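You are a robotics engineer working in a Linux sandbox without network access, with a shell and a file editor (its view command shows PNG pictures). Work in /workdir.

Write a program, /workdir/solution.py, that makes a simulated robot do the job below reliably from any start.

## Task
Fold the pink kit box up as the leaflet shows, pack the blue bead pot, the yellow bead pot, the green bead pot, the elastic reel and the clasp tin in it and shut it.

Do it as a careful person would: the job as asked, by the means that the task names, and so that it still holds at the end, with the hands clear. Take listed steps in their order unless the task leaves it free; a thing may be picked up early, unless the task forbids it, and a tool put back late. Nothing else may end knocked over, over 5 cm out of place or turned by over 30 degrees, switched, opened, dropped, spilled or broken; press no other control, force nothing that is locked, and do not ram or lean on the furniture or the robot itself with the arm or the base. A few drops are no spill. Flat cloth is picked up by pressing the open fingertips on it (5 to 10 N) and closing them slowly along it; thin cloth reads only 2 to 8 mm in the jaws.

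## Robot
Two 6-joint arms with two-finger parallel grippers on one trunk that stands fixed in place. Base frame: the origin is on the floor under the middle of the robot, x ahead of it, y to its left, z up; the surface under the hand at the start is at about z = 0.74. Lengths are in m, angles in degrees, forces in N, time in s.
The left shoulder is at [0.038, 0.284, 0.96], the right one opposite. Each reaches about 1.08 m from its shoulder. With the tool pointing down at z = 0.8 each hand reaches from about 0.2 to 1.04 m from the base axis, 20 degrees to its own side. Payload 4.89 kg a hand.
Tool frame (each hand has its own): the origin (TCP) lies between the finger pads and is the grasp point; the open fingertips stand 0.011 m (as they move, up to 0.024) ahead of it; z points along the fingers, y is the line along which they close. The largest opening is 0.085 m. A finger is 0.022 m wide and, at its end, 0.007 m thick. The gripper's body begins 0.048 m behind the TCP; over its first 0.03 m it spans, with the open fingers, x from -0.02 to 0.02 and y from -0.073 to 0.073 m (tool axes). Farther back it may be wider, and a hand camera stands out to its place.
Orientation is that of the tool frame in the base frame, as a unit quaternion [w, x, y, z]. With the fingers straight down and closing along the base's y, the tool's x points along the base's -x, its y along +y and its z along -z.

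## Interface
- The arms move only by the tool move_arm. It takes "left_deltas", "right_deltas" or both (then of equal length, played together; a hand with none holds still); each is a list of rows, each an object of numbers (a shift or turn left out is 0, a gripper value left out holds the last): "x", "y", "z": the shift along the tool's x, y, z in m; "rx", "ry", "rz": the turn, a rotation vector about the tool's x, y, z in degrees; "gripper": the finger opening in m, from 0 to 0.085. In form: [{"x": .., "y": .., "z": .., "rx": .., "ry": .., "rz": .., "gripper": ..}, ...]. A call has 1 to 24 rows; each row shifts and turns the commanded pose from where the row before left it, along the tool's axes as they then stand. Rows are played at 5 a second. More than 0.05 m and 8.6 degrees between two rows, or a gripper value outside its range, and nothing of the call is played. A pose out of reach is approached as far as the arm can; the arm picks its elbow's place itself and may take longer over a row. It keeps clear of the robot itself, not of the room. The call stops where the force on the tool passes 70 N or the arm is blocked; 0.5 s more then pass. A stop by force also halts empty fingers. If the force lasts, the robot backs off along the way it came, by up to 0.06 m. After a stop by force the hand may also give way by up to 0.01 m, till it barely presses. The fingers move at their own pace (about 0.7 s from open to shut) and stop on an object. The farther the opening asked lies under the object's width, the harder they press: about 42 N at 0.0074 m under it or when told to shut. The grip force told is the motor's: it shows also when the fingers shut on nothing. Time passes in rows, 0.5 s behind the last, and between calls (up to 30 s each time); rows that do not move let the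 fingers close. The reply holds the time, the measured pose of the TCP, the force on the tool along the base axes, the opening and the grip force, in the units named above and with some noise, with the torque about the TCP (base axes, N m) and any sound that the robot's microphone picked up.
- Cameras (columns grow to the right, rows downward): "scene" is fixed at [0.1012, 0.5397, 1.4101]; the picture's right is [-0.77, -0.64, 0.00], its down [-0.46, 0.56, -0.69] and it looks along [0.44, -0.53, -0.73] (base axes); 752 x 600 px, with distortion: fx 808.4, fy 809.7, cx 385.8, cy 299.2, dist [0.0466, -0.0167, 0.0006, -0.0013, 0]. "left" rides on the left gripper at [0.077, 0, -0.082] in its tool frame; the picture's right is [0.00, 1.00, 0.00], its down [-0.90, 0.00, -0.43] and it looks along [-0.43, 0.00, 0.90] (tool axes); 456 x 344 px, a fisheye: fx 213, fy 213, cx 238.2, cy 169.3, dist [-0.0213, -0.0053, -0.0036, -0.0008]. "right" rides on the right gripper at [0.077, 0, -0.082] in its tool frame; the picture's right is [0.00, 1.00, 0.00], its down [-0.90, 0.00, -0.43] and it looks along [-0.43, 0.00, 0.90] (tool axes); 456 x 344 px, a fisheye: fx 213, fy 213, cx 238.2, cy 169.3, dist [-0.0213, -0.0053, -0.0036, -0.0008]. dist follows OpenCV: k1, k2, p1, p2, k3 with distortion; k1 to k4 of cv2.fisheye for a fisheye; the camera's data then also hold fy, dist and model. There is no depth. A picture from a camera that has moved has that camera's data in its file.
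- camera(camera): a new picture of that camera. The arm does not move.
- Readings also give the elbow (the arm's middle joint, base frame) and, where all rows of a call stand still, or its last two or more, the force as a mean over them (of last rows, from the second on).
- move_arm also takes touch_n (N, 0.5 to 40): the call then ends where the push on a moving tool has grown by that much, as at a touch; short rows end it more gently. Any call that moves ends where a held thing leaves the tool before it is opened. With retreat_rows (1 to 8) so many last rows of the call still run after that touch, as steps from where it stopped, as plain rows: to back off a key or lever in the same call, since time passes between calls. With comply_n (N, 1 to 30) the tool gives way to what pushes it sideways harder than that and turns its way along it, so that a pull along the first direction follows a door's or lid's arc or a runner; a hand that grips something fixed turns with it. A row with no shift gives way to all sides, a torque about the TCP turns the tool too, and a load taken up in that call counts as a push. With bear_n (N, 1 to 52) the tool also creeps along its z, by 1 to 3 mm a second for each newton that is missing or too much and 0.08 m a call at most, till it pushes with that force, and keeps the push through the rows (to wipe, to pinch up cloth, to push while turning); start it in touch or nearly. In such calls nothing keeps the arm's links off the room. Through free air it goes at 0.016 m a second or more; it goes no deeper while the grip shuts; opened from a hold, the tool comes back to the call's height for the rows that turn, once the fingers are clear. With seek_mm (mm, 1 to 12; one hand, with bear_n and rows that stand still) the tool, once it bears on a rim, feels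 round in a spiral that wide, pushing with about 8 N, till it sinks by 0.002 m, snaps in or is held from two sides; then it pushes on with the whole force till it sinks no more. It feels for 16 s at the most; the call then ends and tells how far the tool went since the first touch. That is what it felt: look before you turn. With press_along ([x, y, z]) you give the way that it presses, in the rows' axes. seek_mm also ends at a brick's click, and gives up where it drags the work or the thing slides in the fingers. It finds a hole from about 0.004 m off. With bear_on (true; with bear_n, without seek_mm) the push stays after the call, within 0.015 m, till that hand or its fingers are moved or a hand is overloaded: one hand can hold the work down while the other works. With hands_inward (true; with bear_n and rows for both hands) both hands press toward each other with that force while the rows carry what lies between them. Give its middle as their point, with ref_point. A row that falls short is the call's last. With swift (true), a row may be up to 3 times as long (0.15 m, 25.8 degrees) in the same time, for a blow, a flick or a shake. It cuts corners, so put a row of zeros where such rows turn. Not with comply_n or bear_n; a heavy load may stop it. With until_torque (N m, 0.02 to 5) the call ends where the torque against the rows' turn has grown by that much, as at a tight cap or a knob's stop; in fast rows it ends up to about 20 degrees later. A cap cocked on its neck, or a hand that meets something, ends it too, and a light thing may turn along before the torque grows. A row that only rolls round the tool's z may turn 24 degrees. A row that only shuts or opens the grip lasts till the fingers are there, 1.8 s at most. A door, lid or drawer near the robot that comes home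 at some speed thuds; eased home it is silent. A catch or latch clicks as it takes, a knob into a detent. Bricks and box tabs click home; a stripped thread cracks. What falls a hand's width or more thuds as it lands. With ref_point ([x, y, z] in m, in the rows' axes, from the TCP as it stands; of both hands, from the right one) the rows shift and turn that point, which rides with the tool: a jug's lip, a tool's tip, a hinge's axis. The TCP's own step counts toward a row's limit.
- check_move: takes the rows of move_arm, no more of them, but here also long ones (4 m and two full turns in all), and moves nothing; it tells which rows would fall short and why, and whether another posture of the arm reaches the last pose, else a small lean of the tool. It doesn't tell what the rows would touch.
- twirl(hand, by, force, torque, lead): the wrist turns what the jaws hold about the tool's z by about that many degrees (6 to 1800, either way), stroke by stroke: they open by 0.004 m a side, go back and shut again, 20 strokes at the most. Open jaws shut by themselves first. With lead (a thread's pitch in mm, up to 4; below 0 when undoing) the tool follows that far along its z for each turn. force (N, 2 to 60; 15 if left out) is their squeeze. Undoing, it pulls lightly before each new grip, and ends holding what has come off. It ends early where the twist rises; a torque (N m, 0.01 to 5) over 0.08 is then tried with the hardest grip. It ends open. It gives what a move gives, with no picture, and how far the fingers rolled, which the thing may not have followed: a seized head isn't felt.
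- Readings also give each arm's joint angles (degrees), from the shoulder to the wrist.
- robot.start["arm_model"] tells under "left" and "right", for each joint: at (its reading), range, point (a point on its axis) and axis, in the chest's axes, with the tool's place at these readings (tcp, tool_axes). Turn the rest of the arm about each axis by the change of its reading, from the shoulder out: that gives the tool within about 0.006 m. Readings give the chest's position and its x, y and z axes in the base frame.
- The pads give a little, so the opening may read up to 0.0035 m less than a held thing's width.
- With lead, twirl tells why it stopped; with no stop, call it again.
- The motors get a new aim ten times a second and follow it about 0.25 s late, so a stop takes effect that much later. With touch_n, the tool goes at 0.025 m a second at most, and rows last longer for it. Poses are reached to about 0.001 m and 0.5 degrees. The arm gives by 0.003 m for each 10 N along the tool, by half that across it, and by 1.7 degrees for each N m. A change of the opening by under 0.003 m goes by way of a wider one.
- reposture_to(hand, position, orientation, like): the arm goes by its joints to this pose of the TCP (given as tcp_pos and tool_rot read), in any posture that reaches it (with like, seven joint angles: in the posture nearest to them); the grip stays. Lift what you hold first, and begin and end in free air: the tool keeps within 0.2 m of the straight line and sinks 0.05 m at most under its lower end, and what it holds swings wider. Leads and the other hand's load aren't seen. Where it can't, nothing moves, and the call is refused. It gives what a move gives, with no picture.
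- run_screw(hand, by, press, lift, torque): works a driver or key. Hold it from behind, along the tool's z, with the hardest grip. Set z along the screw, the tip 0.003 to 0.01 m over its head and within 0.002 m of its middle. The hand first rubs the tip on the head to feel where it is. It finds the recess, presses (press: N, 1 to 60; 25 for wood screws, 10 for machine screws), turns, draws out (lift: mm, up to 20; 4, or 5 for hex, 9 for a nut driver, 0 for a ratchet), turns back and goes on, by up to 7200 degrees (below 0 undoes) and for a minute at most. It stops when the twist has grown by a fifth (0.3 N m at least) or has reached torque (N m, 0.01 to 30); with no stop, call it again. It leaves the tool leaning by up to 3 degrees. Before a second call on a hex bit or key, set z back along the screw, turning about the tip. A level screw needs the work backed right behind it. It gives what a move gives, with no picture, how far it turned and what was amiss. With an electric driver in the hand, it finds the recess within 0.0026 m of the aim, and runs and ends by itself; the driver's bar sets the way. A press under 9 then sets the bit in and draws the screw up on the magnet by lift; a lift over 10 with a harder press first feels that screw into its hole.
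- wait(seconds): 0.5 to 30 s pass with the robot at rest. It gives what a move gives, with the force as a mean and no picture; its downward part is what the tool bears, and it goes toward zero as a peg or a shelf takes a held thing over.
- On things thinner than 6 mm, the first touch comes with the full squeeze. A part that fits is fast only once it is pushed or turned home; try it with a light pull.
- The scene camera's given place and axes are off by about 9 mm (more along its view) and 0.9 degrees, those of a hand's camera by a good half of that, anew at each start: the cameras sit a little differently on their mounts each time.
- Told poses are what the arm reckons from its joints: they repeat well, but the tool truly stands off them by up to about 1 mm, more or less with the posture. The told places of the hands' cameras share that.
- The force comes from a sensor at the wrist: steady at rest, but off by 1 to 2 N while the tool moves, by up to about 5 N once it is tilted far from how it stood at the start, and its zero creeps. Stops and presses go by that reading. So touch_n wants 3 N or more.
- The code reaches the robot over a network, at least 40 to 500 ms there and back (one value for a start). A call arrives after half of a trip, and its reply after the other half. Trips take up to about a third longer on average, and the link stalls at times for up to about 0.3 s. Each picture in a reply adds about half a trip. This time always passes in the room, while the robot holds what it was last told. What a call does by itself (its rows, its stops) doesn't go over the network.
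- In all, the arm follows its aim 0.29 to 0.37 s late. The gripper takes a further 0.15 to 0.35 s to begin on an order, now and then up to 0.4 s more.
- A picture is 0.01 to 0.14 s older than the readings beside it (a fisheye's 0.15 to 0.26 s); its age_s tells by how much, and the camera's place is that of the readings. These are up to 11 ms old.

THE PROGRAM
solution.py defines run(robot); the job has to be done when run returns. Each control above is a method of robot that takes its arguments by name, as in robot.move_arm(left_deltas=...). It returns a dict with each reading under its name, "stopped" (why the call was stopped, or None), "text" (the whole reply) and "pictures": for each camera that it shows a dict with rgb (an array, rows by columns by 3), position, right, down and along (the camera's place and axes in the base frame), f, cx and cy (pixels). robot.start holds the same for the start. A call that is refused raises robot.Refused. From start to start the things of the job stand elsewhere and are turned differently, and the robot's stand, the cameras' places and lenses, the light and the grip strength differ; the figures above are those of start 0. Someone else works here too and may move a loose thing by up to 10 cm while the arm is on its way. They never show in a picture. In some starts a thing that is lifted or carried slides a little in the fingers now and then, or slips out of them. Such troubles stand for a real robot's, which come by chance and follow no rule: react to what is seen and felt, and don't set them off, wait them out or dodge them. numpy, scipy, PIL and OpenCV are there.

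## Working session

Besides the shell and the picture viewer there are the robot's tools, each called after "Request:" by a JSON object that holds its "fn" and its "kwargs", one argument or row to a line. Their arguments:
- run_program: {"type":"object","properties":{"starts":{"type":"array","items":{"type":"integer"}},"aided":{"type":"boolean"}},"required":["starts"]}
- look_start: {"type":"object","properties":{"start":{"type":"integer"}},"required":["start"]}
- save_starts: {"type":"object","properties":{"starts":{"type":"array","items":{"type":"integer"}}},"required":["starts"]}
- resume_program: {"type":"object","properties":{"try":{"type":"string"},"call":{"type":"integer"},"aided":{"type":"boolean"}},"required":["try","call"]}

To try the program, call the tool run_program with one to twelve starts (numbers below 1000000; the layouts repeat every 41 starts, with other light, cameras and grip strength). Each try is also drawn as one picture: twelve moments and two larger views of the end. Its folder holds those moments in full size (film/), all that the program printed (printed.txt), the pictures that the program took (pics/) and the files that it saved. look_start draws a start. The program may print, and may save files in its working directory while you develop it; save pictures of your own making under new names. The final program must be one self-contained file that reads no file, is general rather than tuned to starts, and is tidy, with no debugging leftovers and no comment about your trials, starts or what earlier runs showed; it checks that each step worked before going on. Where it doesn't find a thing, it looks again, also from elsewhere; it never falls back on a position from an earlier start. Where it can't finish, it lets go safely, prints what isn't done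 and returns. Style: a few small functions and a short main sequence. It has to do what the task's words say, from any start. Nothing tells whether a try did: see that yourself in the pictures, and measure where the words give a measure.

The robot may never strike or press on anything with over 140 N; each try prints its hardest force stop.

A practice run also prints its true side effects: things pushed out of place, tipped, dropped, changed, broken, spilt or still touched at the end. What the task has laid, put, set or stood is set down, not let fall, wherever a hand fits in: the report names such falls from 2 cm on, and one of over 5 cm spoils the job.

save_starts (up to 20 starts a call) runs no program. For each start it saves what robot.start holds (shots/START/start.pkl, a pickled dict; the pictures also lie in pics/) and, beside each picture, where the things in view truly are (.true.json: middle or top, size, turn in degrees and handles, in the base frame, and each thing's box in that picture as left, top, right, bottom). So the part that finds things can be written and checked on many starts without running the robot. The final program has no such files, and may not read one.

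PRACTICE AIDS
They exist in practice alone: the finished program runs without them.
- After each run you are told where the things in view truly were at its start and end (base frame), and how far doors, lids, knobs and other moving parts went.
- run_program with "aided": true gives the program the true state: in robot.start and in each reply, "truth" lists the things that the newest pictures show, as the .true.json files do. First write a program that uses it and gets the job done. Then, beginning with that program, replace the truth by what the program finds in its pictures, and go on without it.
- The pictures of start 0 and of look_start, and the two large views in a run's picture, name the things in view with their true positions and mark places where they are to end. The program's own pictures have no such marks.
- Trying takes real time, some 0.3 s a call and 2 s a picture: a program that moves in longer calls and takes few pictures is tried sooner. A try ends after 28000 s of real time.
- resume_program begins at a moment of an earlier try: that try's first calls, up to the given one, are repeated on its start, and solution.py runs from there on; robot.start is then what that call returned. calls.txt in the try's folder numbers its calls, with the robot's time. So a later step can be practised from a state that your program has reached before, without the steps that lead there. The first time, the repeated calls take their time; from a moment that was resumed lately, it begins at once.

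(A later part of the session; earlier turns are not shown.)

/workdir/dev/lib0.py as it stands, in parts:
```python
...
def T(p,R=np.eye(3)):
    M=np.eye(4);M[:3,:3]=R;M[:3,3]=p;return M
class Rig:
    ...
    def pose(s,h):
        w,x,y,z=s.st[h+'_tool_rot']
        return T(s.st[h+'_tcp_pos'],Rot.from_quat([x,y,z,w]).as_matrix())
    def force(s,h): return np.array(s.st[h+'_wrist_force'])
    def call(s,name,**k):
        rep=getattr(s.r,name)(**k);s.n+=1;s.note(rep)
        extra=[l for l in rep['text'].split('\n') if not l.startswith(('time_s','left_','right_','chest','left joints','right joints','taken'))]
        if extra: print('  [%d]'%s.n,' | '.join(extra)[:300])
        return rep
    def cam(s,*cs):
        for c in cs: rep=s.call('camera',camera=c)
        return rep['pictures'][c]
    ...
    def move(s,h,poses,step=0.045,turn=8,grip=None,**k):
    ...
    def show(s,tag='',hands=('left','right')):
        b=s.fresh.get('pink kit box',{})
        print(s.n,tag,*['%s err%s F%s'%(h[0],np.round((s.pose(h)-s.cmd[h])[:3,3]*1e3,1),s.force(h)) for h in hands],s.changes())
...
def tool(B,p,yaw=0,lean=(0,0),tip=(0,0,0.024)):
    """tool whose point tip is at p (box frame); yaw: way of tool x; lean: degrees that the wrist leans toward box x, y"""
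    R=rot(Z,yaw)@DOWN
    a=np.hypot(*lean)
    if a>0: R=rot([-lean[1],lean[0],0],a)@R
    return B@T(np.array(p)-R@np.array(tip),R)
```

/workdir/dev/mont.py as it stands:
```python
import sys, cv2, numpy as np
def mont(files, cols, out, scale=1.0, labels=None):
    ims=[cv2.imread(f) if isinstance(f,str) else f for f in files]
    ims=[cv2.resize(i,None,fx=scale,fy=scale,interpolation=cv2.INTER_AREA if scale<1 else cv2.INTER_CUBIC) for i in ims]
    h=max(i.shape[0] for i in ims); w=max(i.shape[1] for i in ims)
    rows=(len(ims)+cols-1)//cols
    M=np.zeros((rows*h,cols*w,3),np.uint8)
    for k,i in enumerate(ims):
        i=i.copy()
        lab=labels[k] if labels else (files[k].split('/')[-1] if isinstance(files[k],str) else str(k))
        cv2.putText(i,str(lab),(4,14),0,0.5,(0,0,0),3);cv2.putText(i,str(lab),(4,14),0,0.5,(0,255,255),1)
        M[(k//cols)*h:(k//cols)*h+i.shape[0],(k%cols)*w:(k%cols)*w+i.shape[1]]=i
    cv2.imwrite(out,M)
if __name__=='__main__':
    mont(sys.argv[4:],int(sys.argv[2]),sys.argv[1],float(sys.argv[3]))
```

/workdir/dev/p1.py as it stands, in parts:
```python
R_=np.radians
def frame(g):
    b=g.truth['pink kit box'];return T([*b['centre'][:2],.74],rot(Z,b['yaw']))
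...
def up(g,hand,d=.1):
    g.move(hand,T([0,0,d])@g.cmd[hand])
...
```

```bash
cd /workdir; cat dev/p1.py; echo ------; cat dev/e27.py; echo -----; cat dev/e.py; cat dev/log.sh dev/last.sh dev/cam.py
```

```text
R_=np.radians
def frame(g):
    b=g.truth['pink kit box'];return T([*b['centre'][:2],.74],rot(Z,b['yaw']))
def side(g,sg,dwell=25):
    B=frame(g)
    h=lambda z:tool(B,[-0.035*sg,0.05,z],yaw=0,lean=(-5*sg,35),tip=(0,-.006,.0235))
    f=lambda x,z:tool(B,[sg*x,0.01,z],yaw=0,tip=(-.011*sg,0,.0235))
    g.move('left',[T([0,0,.1])@g.cmd['left'],tool(B,[0,-.15,.15])],grip=0.0)
    g.move('right',[T([0,0,.03])@g.cmd['right'],h(.08),h(.012)],grip=0.0)
    g.move('right',h(-.012),step=0.004)
    g.move('left',[f(.135,.15),f(.135,.02),f(.135,.003)])
    g.cam('left')
    r=.0505
    g.move('left',[f(.131,-.0005),f(.118,-.0005)],step=.003)
    g.move('left',[f(.0765+r*np.cos(a)-.009,r*np.sin(a)) for a in R_(np.arange(3,37,3))]);g.show()
    g.move('left',[f(.135,.03),f(.135,.003)],step=.02)
    g.move('left',[f(.128,.001),f(.119,.001)]+[f(.0765+r*np.cos(a)-.007*np.cos(a),r*np.sin(a)-.011) for a in R_(np.arange(15,61,5))],step=.005)
    g.move('left',[f(.0745+.037*np.cos(a),.037*np.sin(a)) for a in R_(range(60,136,15))],step=.01);g.show('max',['left'])
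    for w in (5,10,15):
        g.call('wait',seconds=w);g.show('dwell',['left'])
    g.move('left',[f(.0745+.037*np.cos(a),.037*np.sin(a)) for a in R_(range(135,59,-15))]+[f(.115,.035)],step=.01);g.show('free',[])
def hold(g,hand,B,p,lean,yaw):
    R=tool(np.eye(4),[0,0,0],yaw=yaw,lean=lean)[:3,:3]
    tip=(-.011*np.sign(round(R[2,0],2)),-.006*np.sign(round(R[2,1],2)),.0235)
    h=lambda z:tool(B,[*p,z],yaw=yaw,lean=lean,tip=tip)
    g.move(hand,[h(.1),h(.1),h(.1),h(.012)],grip=0.0)
    g.move(hand,h(-.010),step=0.005)
def up(g,hand,d=.1):
    g.move(hand,T([0,0,d])@g.cmd[hand])
def ear(g,hand,B,sx,sy,amax,yaw=0):
    def f(a,z=.011,r=.046):
        c,s=np.cos(R_(a)),np.sin(R_(a))
        return tool(B,[sx*(.080-r*s),sy*(.078+r*c),z],yaw=yaw,tip=(0,0,.0235),lean=(sx*14*max(c,0),sy*10))
    g.move(hand,[f(-38,.08,.054)]*3+[f(-38,r=.054)])
    g.move(hand,[f(a) for a in np.linspace(-20,20,5)]+[f(a) for a in np.linspace(30,amax,10)]);g.show('ear',[hand])
    g.move(hand,[f(a) for a in np.linspace(amax,45,7)]+[f(45,.08)]);g.show('free',[])
def front(g,hand,B):
    f=lambda y,z:tool(B,[0,-y,z],yaw=-90,tip=(-.011,0,.0235))
    r=.1045
    arc=lambda A:[f(.0815+.1005*np.cos(a),(.1005+.004*np.cos(a))*np.sin(a)-.005*np.sin(a)**2) for a in R_(A)]
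    for k in range(4):
        g.move(hand,[f(.197,.07),f(.197,.02),f(.197,.003)]);g.cam(hand)
        g.move(hand,[f(.191,-.0005),f(.182,-.0005)],step=.003);g.show('in')
        g.move(hand,arc([1,2,3,4,6,8,10,12,14,16,18,20,22,24,26,28,30,33,36,40]));g.show('40',[hand])
        if np.linalg.norm(g.force(hand))>1.6: break
    else: raise Exception('no lift')
    g.move(hand,arc(np.arange(45,91,5)));g.show('90',[hand])
    g.move(hand,[f(.14,.09),f(.19,.07),f(.19,.12)],step=.02);g.show('free',[])
def roll(g,hand,B):
    gap=.035
    b=lambda y,z,lean=15:tool(B,[0,y,z],yaw=0,lean=(0,-lean),tip=(0,-gap/2-.0065,.0225))
    a=lambda y,z,lean,gap=gap:tool(B,[0,y,z],yaw=0,lean=(0,-lean),tip=(0,gap/2,.0230))
    g.move(hand,[b(-.18,.12)]*3+[b(-.18,.045)],grip=gap)
    g.move(hand,[b(-.083-.08*np.cos(t),.08*np.sin(t)) for t in R_(np.linspace(35,90,8))]);g.show('wall',[hand])
    for t0,t1 in ((0,45),(45,85)):
        g.move(hand,[b(-.078+.033*np.sin(t),.054+.028*np.cos(t)) for t in R_(np.linspace(t0,t1,6))]);g.show('over',[hand])
    g.cam('right',hand)
    g.move(hand,a(-.084,.03,8),step=.004);g.show('down',[hand])
    g.move(hand,a(-.084,.018,0),step=.004);g.show('down',[hand])
    g.cam(hand)
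    for gp in (.026,.018,.012,.007):
        g.move(hand,a(-.084,.018,0,max(gp,.011)),grip=gp);g.show('gap %s %s'%(g.st[hand+'_finger_gap'],g.st[hand+'_grasp_force']),[hand])
    g.move(hand,g.cmd[hand],grip=.03);up(g,hand,.06);g.show('free',[]);g.cam('right',hand)
def poke(g,hand,B,sx,yaw=-90):
    f=lambda x,z:tool(B,[sx*x,-.055,z],yaw=yaw,tip=(0,0,.0235))
    g.move(hand,[f(.115,.09)]*3+[f(.115,.035)]*2+[f(.1,.035),f(.087,.035)]+[f(.087,.035)]*5);g.show('poke',[hand])
    g.move(hand,[f(.095,.035),f(.11,.035),f(.11,.1)]);g.show('free',[])
def side(g,sg,amax=152):
    B=frame(g)
    h=lambda z:tool(B,[-0.035*sg,0.05,z],yaw=0,lean=(-5*sg,35),tip=(0,-.006,.0235))
    f=lambda x,z:tool(B,[sg*x,0.01,z],yaw=0,tip=(-.011*sg,0,.0235))
    g.move('left',[T([0,0,.1])@g.cmd['left'],tool(B,[0,-.15,.15])],grip=0.0)
    g.move('right',[T([0,0,.03])@g.cmd['right'],h(.08),h(.012)],grip=0.0)
    g.move('right',h(-.012),step=0.004)
    r=.0505
    for k in range(4):
        g.move('left',[f(.138,.08),f(.138,.02),f(.138,.003)])
        g.cam('left')
        g.move('left',[f(.131,-.0005),f(.118,-.0005)],step=.003);g.show('in',['left'])
        g.move('left',[f(.0765+r*np.cos(a)-.009,r*np.sin(a)) for a in R_(np.arange(3,49,3))]+[f(.095,.037),f(.088,.037)]);g.show('up',['left'])
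        if np.linalg.norm(g.force('left'))>2.5: break
    else: raise Exception('no lift')
    g.move('left',[f(.0745+.037*np.cos(a),.037*np.sin(a)) for a in R_(np.linspace(80,amax,8))],step=.01);g.show('max',['left'])
    g.call('wait',seconds=15);g.show('dwell',['left'])
    g.move('left',[f(.0745+.037*np.cos(a),.037*np.sin(a)) for a in R_(range(135,59,-15))]+[f(.115,.035)],step=.01);g.show('free',[])
def roll(g,hand,B,yaw=0):
    gap=.045;s=1 if yaw==0 else -1
    b=lambda y,z,lean=10:tool(B,[0,y,z],yaw=yaw,lean=(0,-lean),tip=(0,s*(-gap/2-.0065),.0212))
    c=lambda y,z:tool(B,[0,y,z],yaw=yaw,tip=(0,0,.0212))
    g.move(hand,[b(-.185,.05)],grip=gap)
    g.move(hand,[b(-.083-.09*np.cos(t),.09*np.sin(t)) for t in R_(np.linspace(35,90,8))]);g.show('wall',[hand])
    g.move(hand,[b(-.079+.044*np.sin(t),.053+.04*np.cos(t),10*np.cos(t)) for t in R_(np.linspace(0,90,10))]);g.show('over',[hand])
    g.move(hand,c(-.066,.04),step=.004);g.show('down',[hand])
    g.move(hand,c(-.078,.018),step=.004);g.show('down',[hand])
    i=lambda y,z,lean=3:tool(B,[0,y,z],yaw=yaw,lean=(0,lean),tip=(0,s*(-gap/2),.0212))
    g.move(hand,i(-.054,.005),step=.004);g.show('low',[hand])
    for y,z in ((-.062,.005),(-.068,.007),(-.074,.009),(-.079,.011),(-.083,.012)):
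        g.move(hand,i(y,z),step=.003);g.show('%s %s'%(y,g.st[hand+'_finger_gap']),[hand])
    g.cam(hand)
    g.move(hand,i(-.083,.004),step=.003);g.show('seat',[hand])
    g.move(hand,c(-.078,.018),step=.006);g.show('back',[hand])
    g.move(hand,c(-.078,.018),grip=0);g.show('gap %s %s'%(g.st[hand+'_finger_gap'],g.st[hand+'_grasp_force']),[hand])
    g.move(hand,g.cmd[hand],grip=.045);g.show('open',[hand]);up(g,hand,.08);g.show('free',[]);g.cam(hand)
------
def run(robot):
    g=Rig(robot)
    side(g,1);side(g,-1)
    B=frame(g)
    up(g,'left');up(g,'right');g.move('right',[tool(B,[0,.15,.1],yaw=90)])
    hold(g,'left',B,(0,-.02),(0,-30),90)
    g.cam('left');B=frame(g)
    ear(g,'right',B,1,1,140,90);ear(g,'right',B,-1,1,140,90)
    up(g,'left');g.move('left',[tool(B,[0,-.2,.1],yaw=0),tool(B,[0,-.2,.1],yaw=-90)])
    g.move('right',tool(B,[0,.1,.1],yaw=0))
    hold(g,'right',B,(0,.04),(0,30),-90)
    g.cam('right');B=frame(g)
    ear(g,'left',B,1,-1,148,-90);ear(g,'left',B,-1,-1,148,-90)
    poke(g,'left',B,-1);poke(g,'left',B,1)
    g.cam('right');g.show('held')
    hand='left';B=frame(g)
    front(g,'left',B)
    b=lambda y,z:tool(B,[0,y,z],yaw=-90,tip=(-.011,0,.0235),lean=(0,-10))
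    g.move(hand,[b(-.18,.12)]*3+[b(-.18,.05)]);g.cam('right');g.show('ready')
    g.move(hand,[b(-.083-.09*np.cos(t),.09*np.sin(t)) for t in R_(np.linspace(35,90,8))]);g.cam('right');g.show('wall',[hand])
    for t in R_([20,40,55,70,80,90,100,110,120,130]):
        g.move(hand,[b(-.079+.042*np.sin(t),.053+.042*np.cos(t))],step=.005);g.show('over %.0f'%np.degrees(t),[hand])
        if g.force(hand)[2]>25: break
    g.cam('right','left')
-----
def run(robot):
    g=Rig(robot);g.cmd['right']=T([0,0,-.0125])@g.cmd['right']
    g.cam('right');B=frame(g);hand='left';g.show()
    g.move('right',tool(B,[0,.04,-.010],yaw=-90,lean=(0,39),tip=(-.011,0,.0235)),turn=3);g.show()
    roll(g,hand,B);g.cam('right');g.show()
#!/bin/bash
R=$(ls -d /workdir/runs/* | tail -1); date +%T; cat $(find $R -name log.txt) | cut -c1-${1:-220}; tail -1 $R/calls.txt
#!/bin/bash
# montage of the pictures that the last run took: last.sh cols scale [pattern]
R=$(ls -d /workdir/runs/* | tail -1)
python3 /workdir/dev/mont.py /workdir/dev/m.png $1 $2 $(ls $R/pics/*${3}*.png | grep -v /000_)
import numpy as np, cv2, pickle, json, glob
def project(pic, pts):
    d=np.asarray(pts,float)-pic['position']
    x,y,z=d@pic['right'],d@pic['down'],d@pic['along']
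    k=pic['dist']
    if pic['model']=='fisheye':
        r=np.hypot(x,y)+1e-12; t=np.arctan2(r,z)
        s=t*(1+k[0]*t**2+k[1]*t**4+k[2]*t**6+k[3]*t**8)/r
        u,v=x*s,y*s
    else:
        x,y=x/z,y/z; r2=x*x+y*y; g=1+k[0]*r2+k[1]*r2**2+k[4]*r2**3
        u=x*g+2*k[2]*x*y+k[3]*(r2+2*x*x); v=y*g+k[2]*(r2+2*y*y)+2*k[3]*x*y
    return np.stack([pic['cx']+pic['f']*u,pic['cy']+pic['fy']*v],-1)
def load(s):
    d=pickle.load(open(f'/workdir/shots/{s}/start.pkl','rb'))
    T={}
    for f in glob.glob(f'/workdir/shots/{s}/pics/*.true.json'):
        for t in json.load(open(f))['things']:
            T[t['name']+str(t.get('centre'))]=t
    return d,list(T.values())
def loadpic(f):
    j=json.load(open(f.replace('.png','.json')))
    j['rgb']=cv2.imread(f)[...,::-1].copy()
    for k in ('position','right','down','along'): j[k]=np.array(j[k])
    return j
```

```bash
cd /workdir; ls runs | tail -5; ls runs/*031* runs/*031*/pics | head -40; cat /tmp/r.py; ls start0/pics pics
```

```text
027_start32
028_start32
029_start32
030_start32
031_start32
runs/031_start32:
calls.txt
film
film.png
log.txt
pics
printed.txt
solution.py

runs/031_start32/pics:
079_right.json
079_right.png
080_right.json
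080_right.png
095_left.json
095_left.png
101_left.json
101_left.png
102_right.json
102_right.png
import sys;sys.path.insert(0,'dev')
from cam import *
def rect(pic,c,yaw,x0,x1,y0,y1,s=3000,z=.7426):
    xs=np.arange(x0,x1,1/s);ys=np.arange(y1,y0,-1/s)
    X,Y=np.meshgrid(xs,ys);w=(X+1j*Y)*np.exp(1j*np.radians(yaw))+c[0]+1j*c[1]
    uv=project(pic,np.stack([w.real,w.imag,np.full(X.shape,z)],-1)).astype(np.float32)
    im=cv2.remap(pic['rgb'][...,::-1].copy(),uv[...,0],uv[...,1],cv2.INTER_CUBIC)
    for x in np.arange(np.ceil(x0*100),x1*100,1):
        u=int((x/100-x0)*s);cv2.line(im,(u,0),(u,8),(0,0,0));cv2.putText(im,'%d'%x,(u-8,22),0,.4,(0,0,0))
    for y in np.arange(np.ceil(y0*100),y1*100,1):
        v=int((y1-y/100)*s);cv2.line(im,(0,v),(8,v),(0,0,0));cv2.putText(im,'%d'%y,(10,v+4),0,.4,(0,0,0))
    return im
if __name__=='__main__':
  p=loadpic('runs/020_start32/pics/105_left.png')
  a=rect(p,(.429,.012),-179.2,-.11,.11,-.21,-.05,4000)
  cv2.imwrite('dev/m.png',a)
pics:

start0/pics:
000_left.json
000_left.png
000_right.json
000_right.png
000_scene.json
000_scene.png
```

View /workdir/start0/pics/000_scene.png

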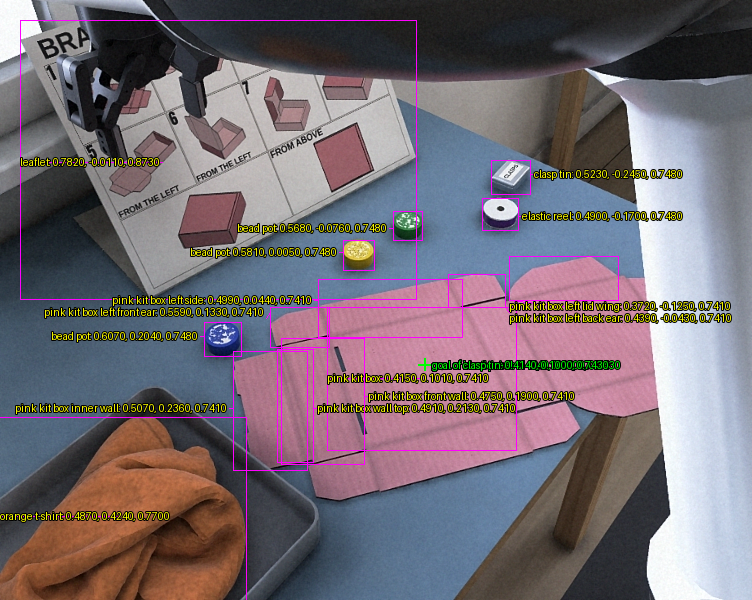

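```bash
cd /workdir; cat runs/031_start32/log.txt | cut -c1-260 | tail -12; tail -8 runs/031_start32/calls.txt; ls runs/031_start32/film
```

```text
9 -0.062 0.0468 l err[ 0.6 -2.3  0.6] F[-1.1 -9.  -1. ] fw=88.8 iw=63.0 lfe=89.5 rfe=89.5 wt=96.4
10 -0.068 0.0476 l err[ 0.5 -4.4  0.7] F[ -0.1 -13.1  -1.1] box=(0.428, 0.016, 0.741, -180.0, 0) iw=64.6 rbe=82.7 wt=95.3
11 -0.074 0.0476 l err[ 0.4 -3.5  0.1] F[ -0.1 -12.9  -2. ] box=(0.428, 0.017, 0.741, -180.0, 0) iw=87.6 lbe=81.2 rbe=81.5 wt=79.8
12 -0.079 0.0468 l err[ 0.3 -2.1 -0.5] F[ 0.9 -9.9 -5.6] fw=89.6 iw=106.6 wt=69.8
13 -0.083 0.0472 l err[ 0.5 -3.2 -1.1] F[  0.2 -11.4  -6.6] iw=109.3 wt=70.8
  [15] heard: click, click
15 seat l err[ 0.7 -3.   3.9] F[-2.1 -8.7  5.5] iw=99.5 wt=80.9
16 back l err[ 0.6 -0.2  1. ] F[-0.8  1.1 -0.2] iw=98.2
17 gap 0.0096 29.2 l err[0.8 2.7 1. ] F[-0.5  9.4 -0.4] box=(0.428, 0.016, 0.741, -180.0, 0) fw=90.3 iw=98.9 wt=81.6
18 open l err[0.5 2.8 1.2] F[-1.  -0.5  0.3] fw=89.5 iw=97.2
19 free ls=89.9
21  l err[0.7 0.1 0.9] F[ 0.  -0.2 -1. ] r err[-0.1  1.  12.4] F[ 1.7  0.  31. ] l=-0.5
71 192.8 s camera
72 194.4 s move_arm
73 196.1 s move_arm
74 197.7 s move_arm
75 199.7 s move_arm
76 201.0 s move_arm
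77 201.2 s camera
78 201.4 s camera
00_171s.png
01_171s.png
02_181s.png
03_181s.png
04_181s.png
05_181s.png
06_192s.png
07_192s.png
08_192s.png
09_192s.png
10_202s.png
11_202s.png
```

View /workdir/runs/031_start32/film.png

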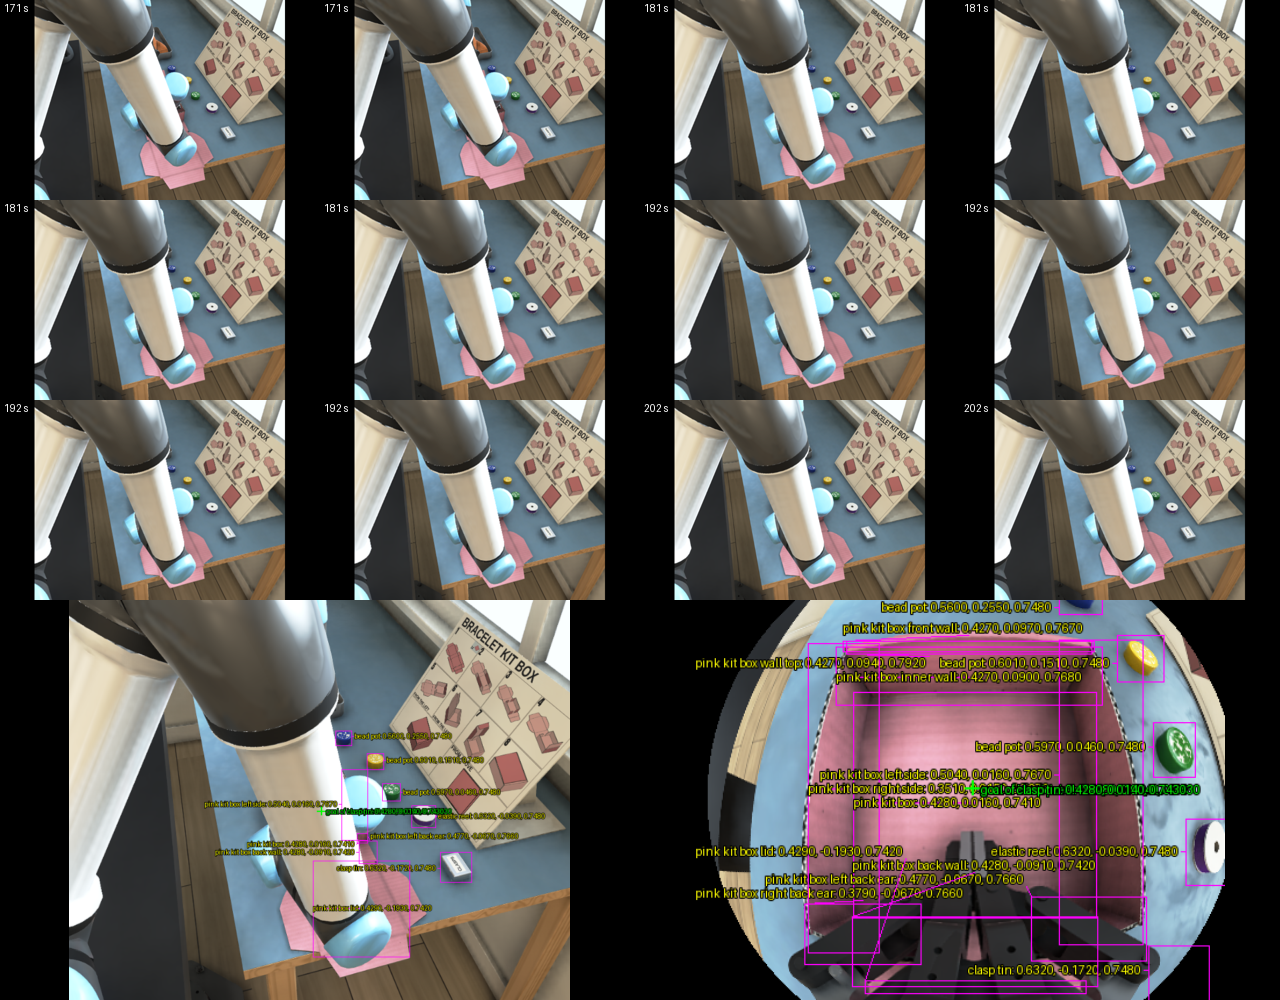

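```bash
cd /workdir; cat >> dev/p1.py <<'EOF'
def wing(g,sg,amax=150,dwell=10):
    B=frame(g)
    h=lambda z:tool(B,[-0.035*sg,0.192,z],yaw=0,lean=(-5*sg,-30),tip=(0,.006,.0235))
    f=lambda x,z:tool(B,[sg*x,0.235,z],yaw=0,tip=(-.011*sg,0,.0235))
    g.move('right',[T([0,0,.1])@g.cmd['right'],tool(B,[0,.35,.15])],grip=0.0)
    g.move('left',[T([0,0,.03])@g.cmd['left'],h(.1),h(.1),h(.012)],grip=0.0)
    g.move('left',h(-.011),step=0.004);g.show('hold')
    r=.0385
    for k in range(4):
        g.move('right',[f(.122,.08),f(.122,.02),f(.122,.003)])
        g.cam('right')
        g.move('right',[f(.115,-.0005),f(.1015,-.0005)],step=.003);g.show('in',['right'])
        g.move('right',[f(.072+r*np.cos(a)-.009,r*np.sin(a)) for a in R_(np.arange(3,49,3))]+[f(.085,.028),f(.079,.028)]);g.show('up',['right'])
        if np.linalg.norm(g.force('right'))>2.5: break
    else: raise Exception('no lift')
    g.move('right',[f(.070+.028*np.cos(a),.028*np.sin(a)) for a in R_(np.linspace(80,amax,8))],step=.01);g.show('max',['right'])
    g.call('wait',seconds=dwell);g.show('dwell',['right'])
    g.move('right',[f(.070+.028*np.cos(a),.028*np.sin(a)) for a in R_(range(135,59,-15))]+[f(.105,.028)],step=.01);g.show('free',[])
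def flap(g,amax=150,dwell=10):
    B=frame(g)
    h=lambda z:tool(B,[0,0.17,z],yaw=-90,lean=(0,-12),tip=(.011,0,.0235))
    f=lambda y,z:tool(B,[0,y,z],yaw=90,tip=(-.011,0,.0235))
    g.move('right',[T([0,0,.1])@g.cmd['right'],tool(B,[0,.35,.15]),tool(B,[0,.35,.15],yaw=90)],grip=0.0)
    g.move('left',[T([0,0,.08])@g.cmd['left'],h(.1),h(.1),h(.012)],grip=0.0)
    g.move('left',h(-.011),step=0.004);g.show('hold')
    r=.041;y0=.2846
    for k in range(4):
        g.move('right',[f(.337,.08),f(.337,.02),f(.337,.003)])
        g.cam('right')
        g.move('right',[f(.33,-.0005),f(.3166,-.0005)],step=.003);g.show('in',['right'])
        g.move('right',[f(y0+r*np.cos(a)-.009,r*np.sin(a)) for a in R_(np.arange(3,49,3))]+[f(y0+.014,.03),f(y0+.008,.03)]);g.show('up',['right'])
        if np.linalg.norm(g.force('right'))>2.5: break
    else: raise Exception('no lift')
    g.move('right',[f(y0-.002+.03*np.cos(a),.03*np.sin(a)) for a in R_(np.linspace(80,amax,8))],step=.01);g.show('max',['right'])
    g.call('wait',seconds=dwell);g.show('dwell',['right'])
    g.move('right',[f(y0-.002+.03*np.cos(a),.03*np.sin(a)) for a in R_(range(135,59,-15))]+[f(y0+.035,.03)],step=.01);g.show('free',[])
EOF
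cat > dev/e.py <<'EOF'
def run(robot):
    g=Rig(robot);g.cmd['right']=T([0,0,-.0124])@g.cmd['right']
    g.cam('right');B=frame(g);g.show()
    c=lambda y,z:tool(B,[0,y,z],yaw=0,tip=(0,0,.0235))
    g.move('left',[c(-.078,.1),c(-.078,.02)]);g.move('left',c(-.078,.02),grip=0);g.show('pinch')
    up(g,'right',.1);g.move('right',tool(B,[0,.25,.15],yaw=0))
    g.move('left',c(-.158,.02),step=.015);g.show('shifted')
    g.move('left',g.cmd['left'],grip=.04);up(g,'left',.1);g.cam('left');g.show()
    wing(g,1);wing(g,-1);flap(g)
    up(g,'right',.1);g.cam('right');g.show()
EOF
cat dev/lib0.py dev/p1.py dev/e.py > solution.py
```

```text
(no output)
```

Request:
{"fn": "resume_program", "kwargs": {
  "try": "031_start32",
  "call": 78,
  "aided": true
}}

```text
start 32: the program ran to its end; ended at 316 s after 41 calls; force stops 0; side effects: kit box lid is still touched; picture: runs/032_start32/film.png
truly, at the start (base frame, m): pink kit box middle [0.425, 0.013, 0.741], turned -179.0 degrees; bead pot middle [0.56, 0.255, 0.748], turned 164.0 degrees; pink kit box inside top [0.425, 0.011, 0.743], turned -179.0 degrees; bead pot middle [0.601, 0.151, 0.748], turned -125.0 degrees; bead pot middle [0.597, 0.046, 0.748], turned 159.0 degrees; elastic reel middle [0.632, -0.039, 0.748], turned -80.0 degrees; clasp tin middle [0.632, -0.172, 0.748], turned 91.0 degrees; leaflet middle [0.784, 0.071, 0.873], turned -89.0 degrees; pink kit box left lid wing middle [0.519, -0.197, 0.741], turned to 0.0 degrees (shut 90.0, open 0.0); pink kit box left back ear middle [0.528, -0.092, 0.741], turned to 0.0 degrees (shut 90.0, open 0.0); pink kit box left front ear middle [0.525, 0.122, 0.741], turned to -0.0 degrees (shut 90.0, open 0.0); pink kit box lid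 middle [0.427, -0.195, 0.741], turned to -0.0 degrees (shut 90.0, open 0.0); pink kit box left side middle [0.527, 0.014, 0.741], turned to -0.0 degrees (shut 90.0, open 0.0); pink kit box back wall middle [0.426, -0.094, 0.741], turned to -0.0 degrees (shut 90.0, open 0.0); orange t-shirt middle [0.487, 0.474, 0.77], its own corners (two of the hem, then the upper outer ends) [[0.505, 0.467, 0.745], [0.471, 0.525, 0.745], [0.449, 0.561, 0.749], [0.553, 0.401, 0.745]], the middle of its top edge [0.487, 0.589, 0.745], 24% lying open; pink kit box lid flap middle [0.429, -0.292, 0.741], turned to -0.0 degrees (shut 90.0, open 0.0)
truly, at the end (base frame, m): pink kit box middle [0.431, 0.097, 0.742], turned 180.0 degrees; pink kit box inside top [0.431, 0.095, 0.743], turned 180.0 degrees; bead pot middle [0.601, 0.151, 0.748], turned -125.0 degrees; bead pot middle [0.597, 0.046, 0.748], turned 159.0 degrees; elastic reel middle [0.632, -0.039, 0.748], turned -80.0 degrees; clasp tin middle [0.632, -0.172, 0.748], turned 91.0 degrees; pink kit box lid middle [0.429, -0.111, 0.741], turned to 0.1 degrees (shut 90.0, open 0.0); pink kit box back wall middle [0.43, -0.01, 0.741], turned to -0.1 degrees (shut 90.0, open 0.0); pink kit box left lid wing middle [0.501, -0.115, 0.761], turned to 89.3 degrees (shut 90.0, open 0.0); pink kit box right lid wing middle [0.356, -0.114, 0.761], turned to 86.2 degrees (shut 90.0, open 0.0); pink kit box left back ear middle [0.479, 0.014, 0.767], turned to 80.9 degrees (shut 90.0, open 0.0); pink kit box right back ear middle [0.381, 0.015, 0.767], turned to 81.4 degrees (shut 90.0, open 0.0); pink kit box lid flap middle [0.428, -0.188, 0.762], turned to 90.0 degrees (shut 90.0, open 0.0); pink kit box left side middle [0.507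, 0.096, 0.767], turned to 89.8 degrees (shut 90.0, open 0.0); pink kit box right side middle [0.354, 0.097, 0.767], turned to 89.9 degrees (shut 90.0, open 0.0); pink kit box inner wall middle [0.431, 0.172, 0.768], turned to 96.9 degrees (shut 90.0, open 0.0)
truly, parts that move: pink kit box left lid wing turns from 90 (shut) to 0 (open) degrees: 0 at the start, 0 to 150.1 on the way, 89.3 at the end; pink kit box left back ear turns from 90 (shut) to 0 (open) degrees: 0 at the start, 0 to 82.4 on the way, 80.9 at the end; pink kit box left front ear turns from 90 (shut) to 0 (open) degrees: -0 at the start, -0 to 90 on the way, 89.6 at the end; pink kit box lid turns from 90 (shut) to 0 (open) degrees: -0 at the start, -0.5 to 0.2 on the way, 0.1 at the end; pink kit box left side turns from 90 (shut) to 0 (open) degrees: -0 at the start, -0 to 89.9 on the way, 89.8 at the end; pink kit box back wall turns from 90 (shut) to 0 (open) degrees: -0 at the start, -0.2 to 0.7 on the way, -0.1 at the end; pink kit box lid flap turns from 90 (shut) to 0 (open) degrees: -0 at the start, -0 to 151.1 on the way, 90 at the end; pink kit box inner wall turns from 90 (shut) to 0 (open) degrees: 1.1 at the start, 1.1 to 109.3 on the way, 96.9 at the end
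```

```bash
cd /workdir; bash dev/log.sh; bash dev/last.sh 3 1
```

```text
13:15:23
1  l err[0. 0. 0.] F[ 0.2 -0.5 -0.5] r err[ 0.   0.  12.4] F[ 2.   0.2 30.2] box=(0.428, 0.016, 0.741, -180.0, 0) bw=0.5 fw=89.5 iw=97.2 l=-0.5 lbe=81.0 ls=89.9 rbe=81.4 rs=90.0 wt=81.9
3 pinch l err[0.  0.1 0.4] F[-3.2  0.8  0. ] r err[ 0.   0.  12.4] F[ 1.8  0.1 30.7] iw=98.3
6 shifted l err[ 1.4 -0.3  0.3] F[ 0.9 -1.   2.2] r err[0.4 2.2 3. ] F[-0.6  0.2 -0.1] box=(0.428, 0.095, 0.742, 180.0, 0) bw=-0.0 lf=-0.0
9  l err[-0.6  0.3  0. ] F[-0.6  0.2 -0.5] r err[0.4 2.3 2.9] F[-0.3 -0.2 -0.1] box=(0.428, 0.096, 0.741, 180.0, 0) iw=97.0 l=-0.0
12 hold l err[-0.8  0.1 11.3] F[-5.6  2.8 24.9] r err[-0.2  2.   3.9] F[-0.3 -0.1 -0.1] box=(0.428, 0.095, 0.742, 180.0, 0) llw=0.1 rlw=0.0
15 in r err[-7.3 -1.2  2.8] F[-16.1  -3.1   4.7] box=(0.431, 0.095, 0.742, -180.0, 0)
16 up r err[-4.9 -1.2 11.4] F[-17.6  -7.7  27.8] rlw=64.5
17 max r err[-1.4  0.2  4. ] F[-1.7 -0.2  5.1] rlw=143.9
18 dwell r err[-1.1  0.1  3.6] F[-1.1  0.   4.2] rlw=145.1
19 free rlw=86.3
22 hold l err[-0.3  0.6 11.2] F[-2.3  3.2 25.8] r err[0.4 1.5 3.4] F[ 0.  -0.5 -0.3] box=(0.43, 0.096, 0.742, -180.0, 0)
25 in r err[ 8.  -2.2  3.7] F[23.1 -5.8  0.2] box=(0.429, 0.095, 0.742, 180.0, 0) llw=3.4
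26 up r err[ 0.4 -0.   2.2] F[ 4.5 -1.2  2.1] llw=76.4
27 max r err[-0.5  0.7  3.2] F[1.6 0.6 4.1] llw=148.8
28 dwell r err[-0.5  0.5  2.7] F[1.6 0.4 3.2] llw=150.1
29 free llw=89.4
32 hold l err[-0.5 -0.1 12.8] F[-6.2  4.5 28.7] r err[-0.2  1.9  3.2] F[-0.4 -0.6 -0.1] box=(0.43, 0.096, 0.741, 180.0, 0)
35 in r err[-0.7 -6.6  3.6] F[ -0.5 -22.5   0.2] box=(0.431, 0.097, 0.742, 180.0, 0)
36 up r err[-0.3 -2.4 11. ] F[ -4.3 -11.7  23.7] lf=70.4
37 max r err[-1.1  0.1  2.9] F[ 0.3 -1.1  2.3] lf=151.0
38 dwell r err[-1.3 -0.1  2.9] F[-0.1 -2.6  1.6] 
39 free lf=90.0
41  l err[ 0.5  1.  12.8] F[-1.9  8.3 28.2] r err[-0.8  1.9  2.7] F[-0.6 -0.8 -0.9] 
119 315.7 s camera
```

```bash
cd /workdir
cat > dev/e.py <<'EOF'
def run(robot):
    g=Rig(robot);g.cmd['left']=T([0,0,-.0128])@g.cmd['left']
    g.cam('right');B=frame(g);g.show()
    up(g,'left',.1)
    g.call('move_arm',left_deltas=[{},{}]);g.cmd['left']=g.pose('left')
    h=lambda z:tool(B,[0,-.078,z],yaw=90,lean=(0,-30),tip=(-.006,0,.0235))
    g.move('left',[tool(B,[0,-.1,.12],yaw=0)]+[h(.1)]*3+[h(.06)]);g.cam('left')
    g.move('left',h(.044),step=.004);g.show('hold')
    f=lambda y,z,lean=0:tool(B,[0,y,z],yaw=90,tip=(-.011,0,.0235),lean=(0,lean))
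    r=.2045
    g.move('right',[f(.3,.06)]*2+[f(.3,.0),f(.283,-.0003)],step=.02);g.show('in')
    arc=lambda A:[f(.0818+r*np.cos(a)-.004*np.cos(a),(r-.012*np.sin(a))*np.sin(a)) for a in R_(A)]
    for A in ([.5,1,2,3,4,6,8,10],[13,16,20,25,30],[35,40,45,50,55,60],[65,70,75,80,85,90,94]):
        g.move('right',arc(A));g.cam('left');g.show('a%d'%A[-1])
    lid=lambda phi,d,lean=10:f(.0818-d*np.cos(R_(phi))+.002*np.sin(R_(phi)),.05+d*np.sin(R_(phi))+.003*np.cos(R_(phi)),lean)
    g.move('right',[lid(88,.12),lid(85,.05)],step=.015);g.cam('left');g.show('low')
    for P in ((75,65,55),(48,42,36),(31,26),(22,18),(15,12),(9,6),(3,0)):
        g.move('right',[lid(p,.05+.05*(85-p)/85) for p in P],step=.006);g.cam('left');g.show('phi %d'%P[-1])
        if g.force('right')[2]>14: break
    g.cam('right','scene')
EOF
cat dev/lib0.py dev/p1.py dev/e.py > solution.py
```

```text
(no output)
```

Request:
{"fn": "resume_program", "kwargs": {
  "try": "032_start32",
  "call": 119,
  "aided": true
}}

```text
start 32: the program ran to its end; ended at 356 s after 34 calls; force stops 1, the hardest at 70 N; side effects: kit box roll is still touched; picture: runs/033_start32/film.png
truly, at the start (base frame, m): pink kit box middle [0.425, 0.013, 0.741], turned -179.0 degrees; bead pot middle [0.56, 0.255, 0.748], turned 164.0 degrees; pink kit box inside top [0.425, 0.011, 0.743], turned -179.0 degrees; bead pot middle [0.601, 0.151, 0.748], turned -125.0 degrees; bead pot middle [0.597, 0.046, 0.748], turned 159.0 degrees; elastic reel middle [0.632, -0.039, 0.748], turned -80.0 degrees; clasp tin middle [0.632, -0.172, 0.748], turned 91.0 degrees; leaflet middle [0.784, 0.071, 0.873], turned -89.0 degrees; pink kit box left lid wing middle [0.519, -0.197, 0.741], turned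 to 0.0 degrees (shut 90.0, open 0.0); pink kit box left back ear middle [0.528, -0.092, 0.741], turned to 0.0 degrees (shut 90.0, open 0.0); pink kit box left front ear middle [0.525, 0.122, 0.741], turned to -0.0 degrees (shut 90.0, open 0.0); pink kit box lid middle [0.427, -0.195, 0.741], turned to -0.0 degrees (shut 90.0, open 0.0); pink kit box left side middle [0.527, 0.014, 0.741], turned to -0.0 degrees (shut 90.0, open 0.0); pink kit box back wall middle [0.426, -0.094, 0.741], turned to -0.0 degrees (shut 90.0, open 0.0); orange t-shirt middle [0.487, 0.474, 0.77], its own corners (two of the hem, then the upper outer ends) [[0.505, 0.467, 0.745], [0.471, 0.525, 0.745], [0.449, 0.561, 0.749], [0.553, 0.401, 0.745]], the middle of its top edge [0.487, 0.589, 0.745], 24% lying open; pink kit box lid flap middle [0.429, -0.292, 0.741], turned to -0.0 degrees (shut 90.0, open 0.0)
truly, at the end (base frame, m): pink kit box middle [0.431, 0.1, 0.741], turned 179.0 degrees; bead pot middle [0.56, 0.255, 0.748], turned 164.0 degrees; pink kit box inside top [0.431, 0.098, 0.743], turned 179.0 degrees; bead pot middle [0.601, 0.151, 0.748], turned -125.0 degrees; bead pot middle [0.597, 0.046, 0.748], turned 159.0 degrees; elastic reel middle [0.632, -0.039, 0.748], turned -80.0 degrees; clasp tin middle [0.632, -0.172, 0.748], turned 91.0 degrees; pink kit box wall top middle [0.432, 0.178, 0.792], turned to 82.6 degrees (shut 90.0, open 0.0); pink kit box inner wall middle [0.432, 0.175, 0.768], turned to 96.5 degrees (shut 90.0, open 0.0); pink kit box front wall middle [0.432, 0.182, 0.767], turned to 89.5 degrees (shut 90.0, open 0.0); pink kit box left front ear middle [0.479, 0.178, 0.767], turned to 89.6 degrees (shut 90.0, open 0.0); pink kit box right front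 ear middle [0.385, 0.179, 0.767], turned to 89.6 degrees (shut 90.0, open 0.0); pink kit box left side middle [0.507, 0.099, 0.767], turned to 89.7 degrees (shut 90.0, open 0.0); pink kit box right side middle [0.354, 0.101, 0.767], turned to 89.8 degrees (shut 90.0, open 0.0); pink kit box right back ear middle [0.381, 0.018, 0.767], turned to 81.5 degrees (shut 90.0, open 0.0); pink kit box left back ear middle [0.478, 0.017, 0.767], turned to 81.0 degrees (shut 90.0, open 0.0)
truly, parts that move: pink kit box left lid wing turns from 90 (shut) to 0 (open) degrees: 0 at the start, 0 to 150.1 on the way, 89.3 at the end; pink kit box left back ear turns from 90 (shut) to 0 (open) degrees: 0 at the start, 0 to 81 on the way, 81 at the end; pink kit box left front ear turns from 90 (shut) to 0 (open) degrees: -0 at the start, -0 to 89.6 on the way, 89.6 at the end; pink kit box lid turns from 90 (shut) to 0 (open) degrees: -0 at the start, -0.5 to 15.4 on the way, 10 at the end; pink kit box left side turns from 90 (shut) to 0 (open) degrees: -0 at the start, -0 to 89.9 on the way, 89.7 at the end; pink kit box back wall turns from 90 (shut) to 0 (open) degrees: -0 at the start, -0.2 to 0.5 on the way, 0.5 at the end; pink kit box lid flap turns from 90 (shut) to 0 (open) degrees: -0 at the start, -0 to 151.1 on the way, 90.2 at the end; pink kit box right back ear turns from 90 (shut) to 0 (open) degrees: 81.4 at the start, 81.4 to 81.5 on the way, 81.5 at the end
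```

```bash
cd /workdir; bash dev/log.sh; bash dev/last.sh 4 .8
```

```text
13:21:22
1  l err[ 0.   0.  12.8] F[-2.1  7.7 28.9] r err[0. 0. 0.] F[-0.8 -0.7 -0.5] box=(0.431, 0.097, 0.742, 180.0, 0) bw=-0.1 iw=96.9 l=0.1 lbe=80.9 lf=90.0 llw=89.3 ls=89.8 rbe=81.4 rlw=86.2 rs=89.9
7 hold l err[0.7 0.2 9.3] F[-4.1  1.  29.4] r err[ 0.  -0.2 -0.2] F[-0.4 -0.6 -0.2] box=(0.431, 0.097, 0.742, 179.0, 0) fw=89.9 wt=82.2
  [8] stops so far: 1, the hardest at 70 N | stopped in row 9 (right hand): the force on the tool passed its limit at 70 N (the readings are from after the stop); the commanded pose is now the measured one
8 in l err[1.7 0.6 9.9] F[1.1 1.2 1.4] r err[0. 0. 0.] F[-2.  -2.6  3.7] lf=94.0
  [9] stops so far: 1, the hardest at 70 N
10 a10 l err[ 1.9  0.7 11.1] F[1.3 1.7 6.5] r err[ 0.4 -0.4 -0.5] F[-0.9 -3.1 -0.7] box=(0.431, 0.1, 0.741, 179.0, 0) l=5.5
  [11] stops so far: 1, the hardest at 70 N
12 a30 l err[ 1.9  0.7 11.1] F[1.6 0.7 5.6] r err[0.6 0.  0.1] F[-1.3 -3.1 -0.3] box=(0.431, 0.1, 0.742, 179.0, 0) fw=90.4 l=15.4 lf=92.7
  [13] stops so far: 1, the hardest at 70 N
14 a60 l err[ 2.   0.4 11.2] F[1.2 0.7 7.1] r err[ 0.6  1.1 -0.8] F[-0.6 -1.  -0.3] box=(0.431, 0.1, 0.741, 179.0, 0) fw=89.5 l=10.0 lf=90.2
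  [15] stops so far: 1, the hardest at 70 N
16 a94 l err[ 1.9  0.5 11.2] F[ 2.3 -1.3  6.7] r err[ 0.6  1.  -0.7] F[-0.7 -1.1 -0.2] bw=0.5
  [17] stops so far: 1, the hardest at 70 N
18 low l err[ 1.8  0.5 11.2] F[ 1.3 -1.   6.8] r err[ 1.1  0.3 -0.5] F[-0.2 -0.6  0.3] 
  [19] stops so far: 1, the hardest at 70 N
20 phi 55 l err[ 1.8  0.5 11.2] F[ 2.3 -0.6  5.9] r err[ 0.1 -0.  -0.8] F[-0.3 -1.3  0.1] 
  [21] stops so far: 1, the hardest at 70 N
22 phi 36 l err[ 1.7  0.5 11.2] F[ 1.8 -0.7  6.3] r err[ 0.8  0.3 -0.9] F[ 0.  -0.9  0. ] 
  [23] stops so far: 1, the hardest at 70 N
24 phi 26 l err[ 1.7  0.5 11.2] F[ 1.8 -0.6  5.8] r err[ 0.9  0.5 -0.8] F[-0.2 -0.9  0.3] 
  [25] stops so far: 1, the hardest at 70 N
26 phi 18 l err[ 1.7  0.5 11.2] F[ 1.8 -0.8  6.4] r err[ 1.2 -0.1 -1.1] F[-0.2 -0.7  0.4] 
  [27] stops so far: 1, the hardest at 70 N
28 phi 12 l err[ 1.7  0.5 11.2] F[ 2.2 -0.6  6.5] r err[ 0.7  0.2 -1.1] F[ 0.  -0.9  0.1] 
  [29] stops so far: 1, the hardest at 70 N
30 phi 6 l err[ 1.7  0.5 11.2] F[ 1.9 -0.5  6. ] r err[ 0.4  0.6 -1.7] F[-0.1 -1.2  0.3] 
  [31] stops so far: 1, the hardest at 70 N
32 phi 0 l err[ 1.7  0.5 11.2] F[ 2.3 -0.5  6.7] r err[ 0.3  0.4 -0.7] F[-0.2 -1.1  0.6] 
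153 355.4 s camera
```

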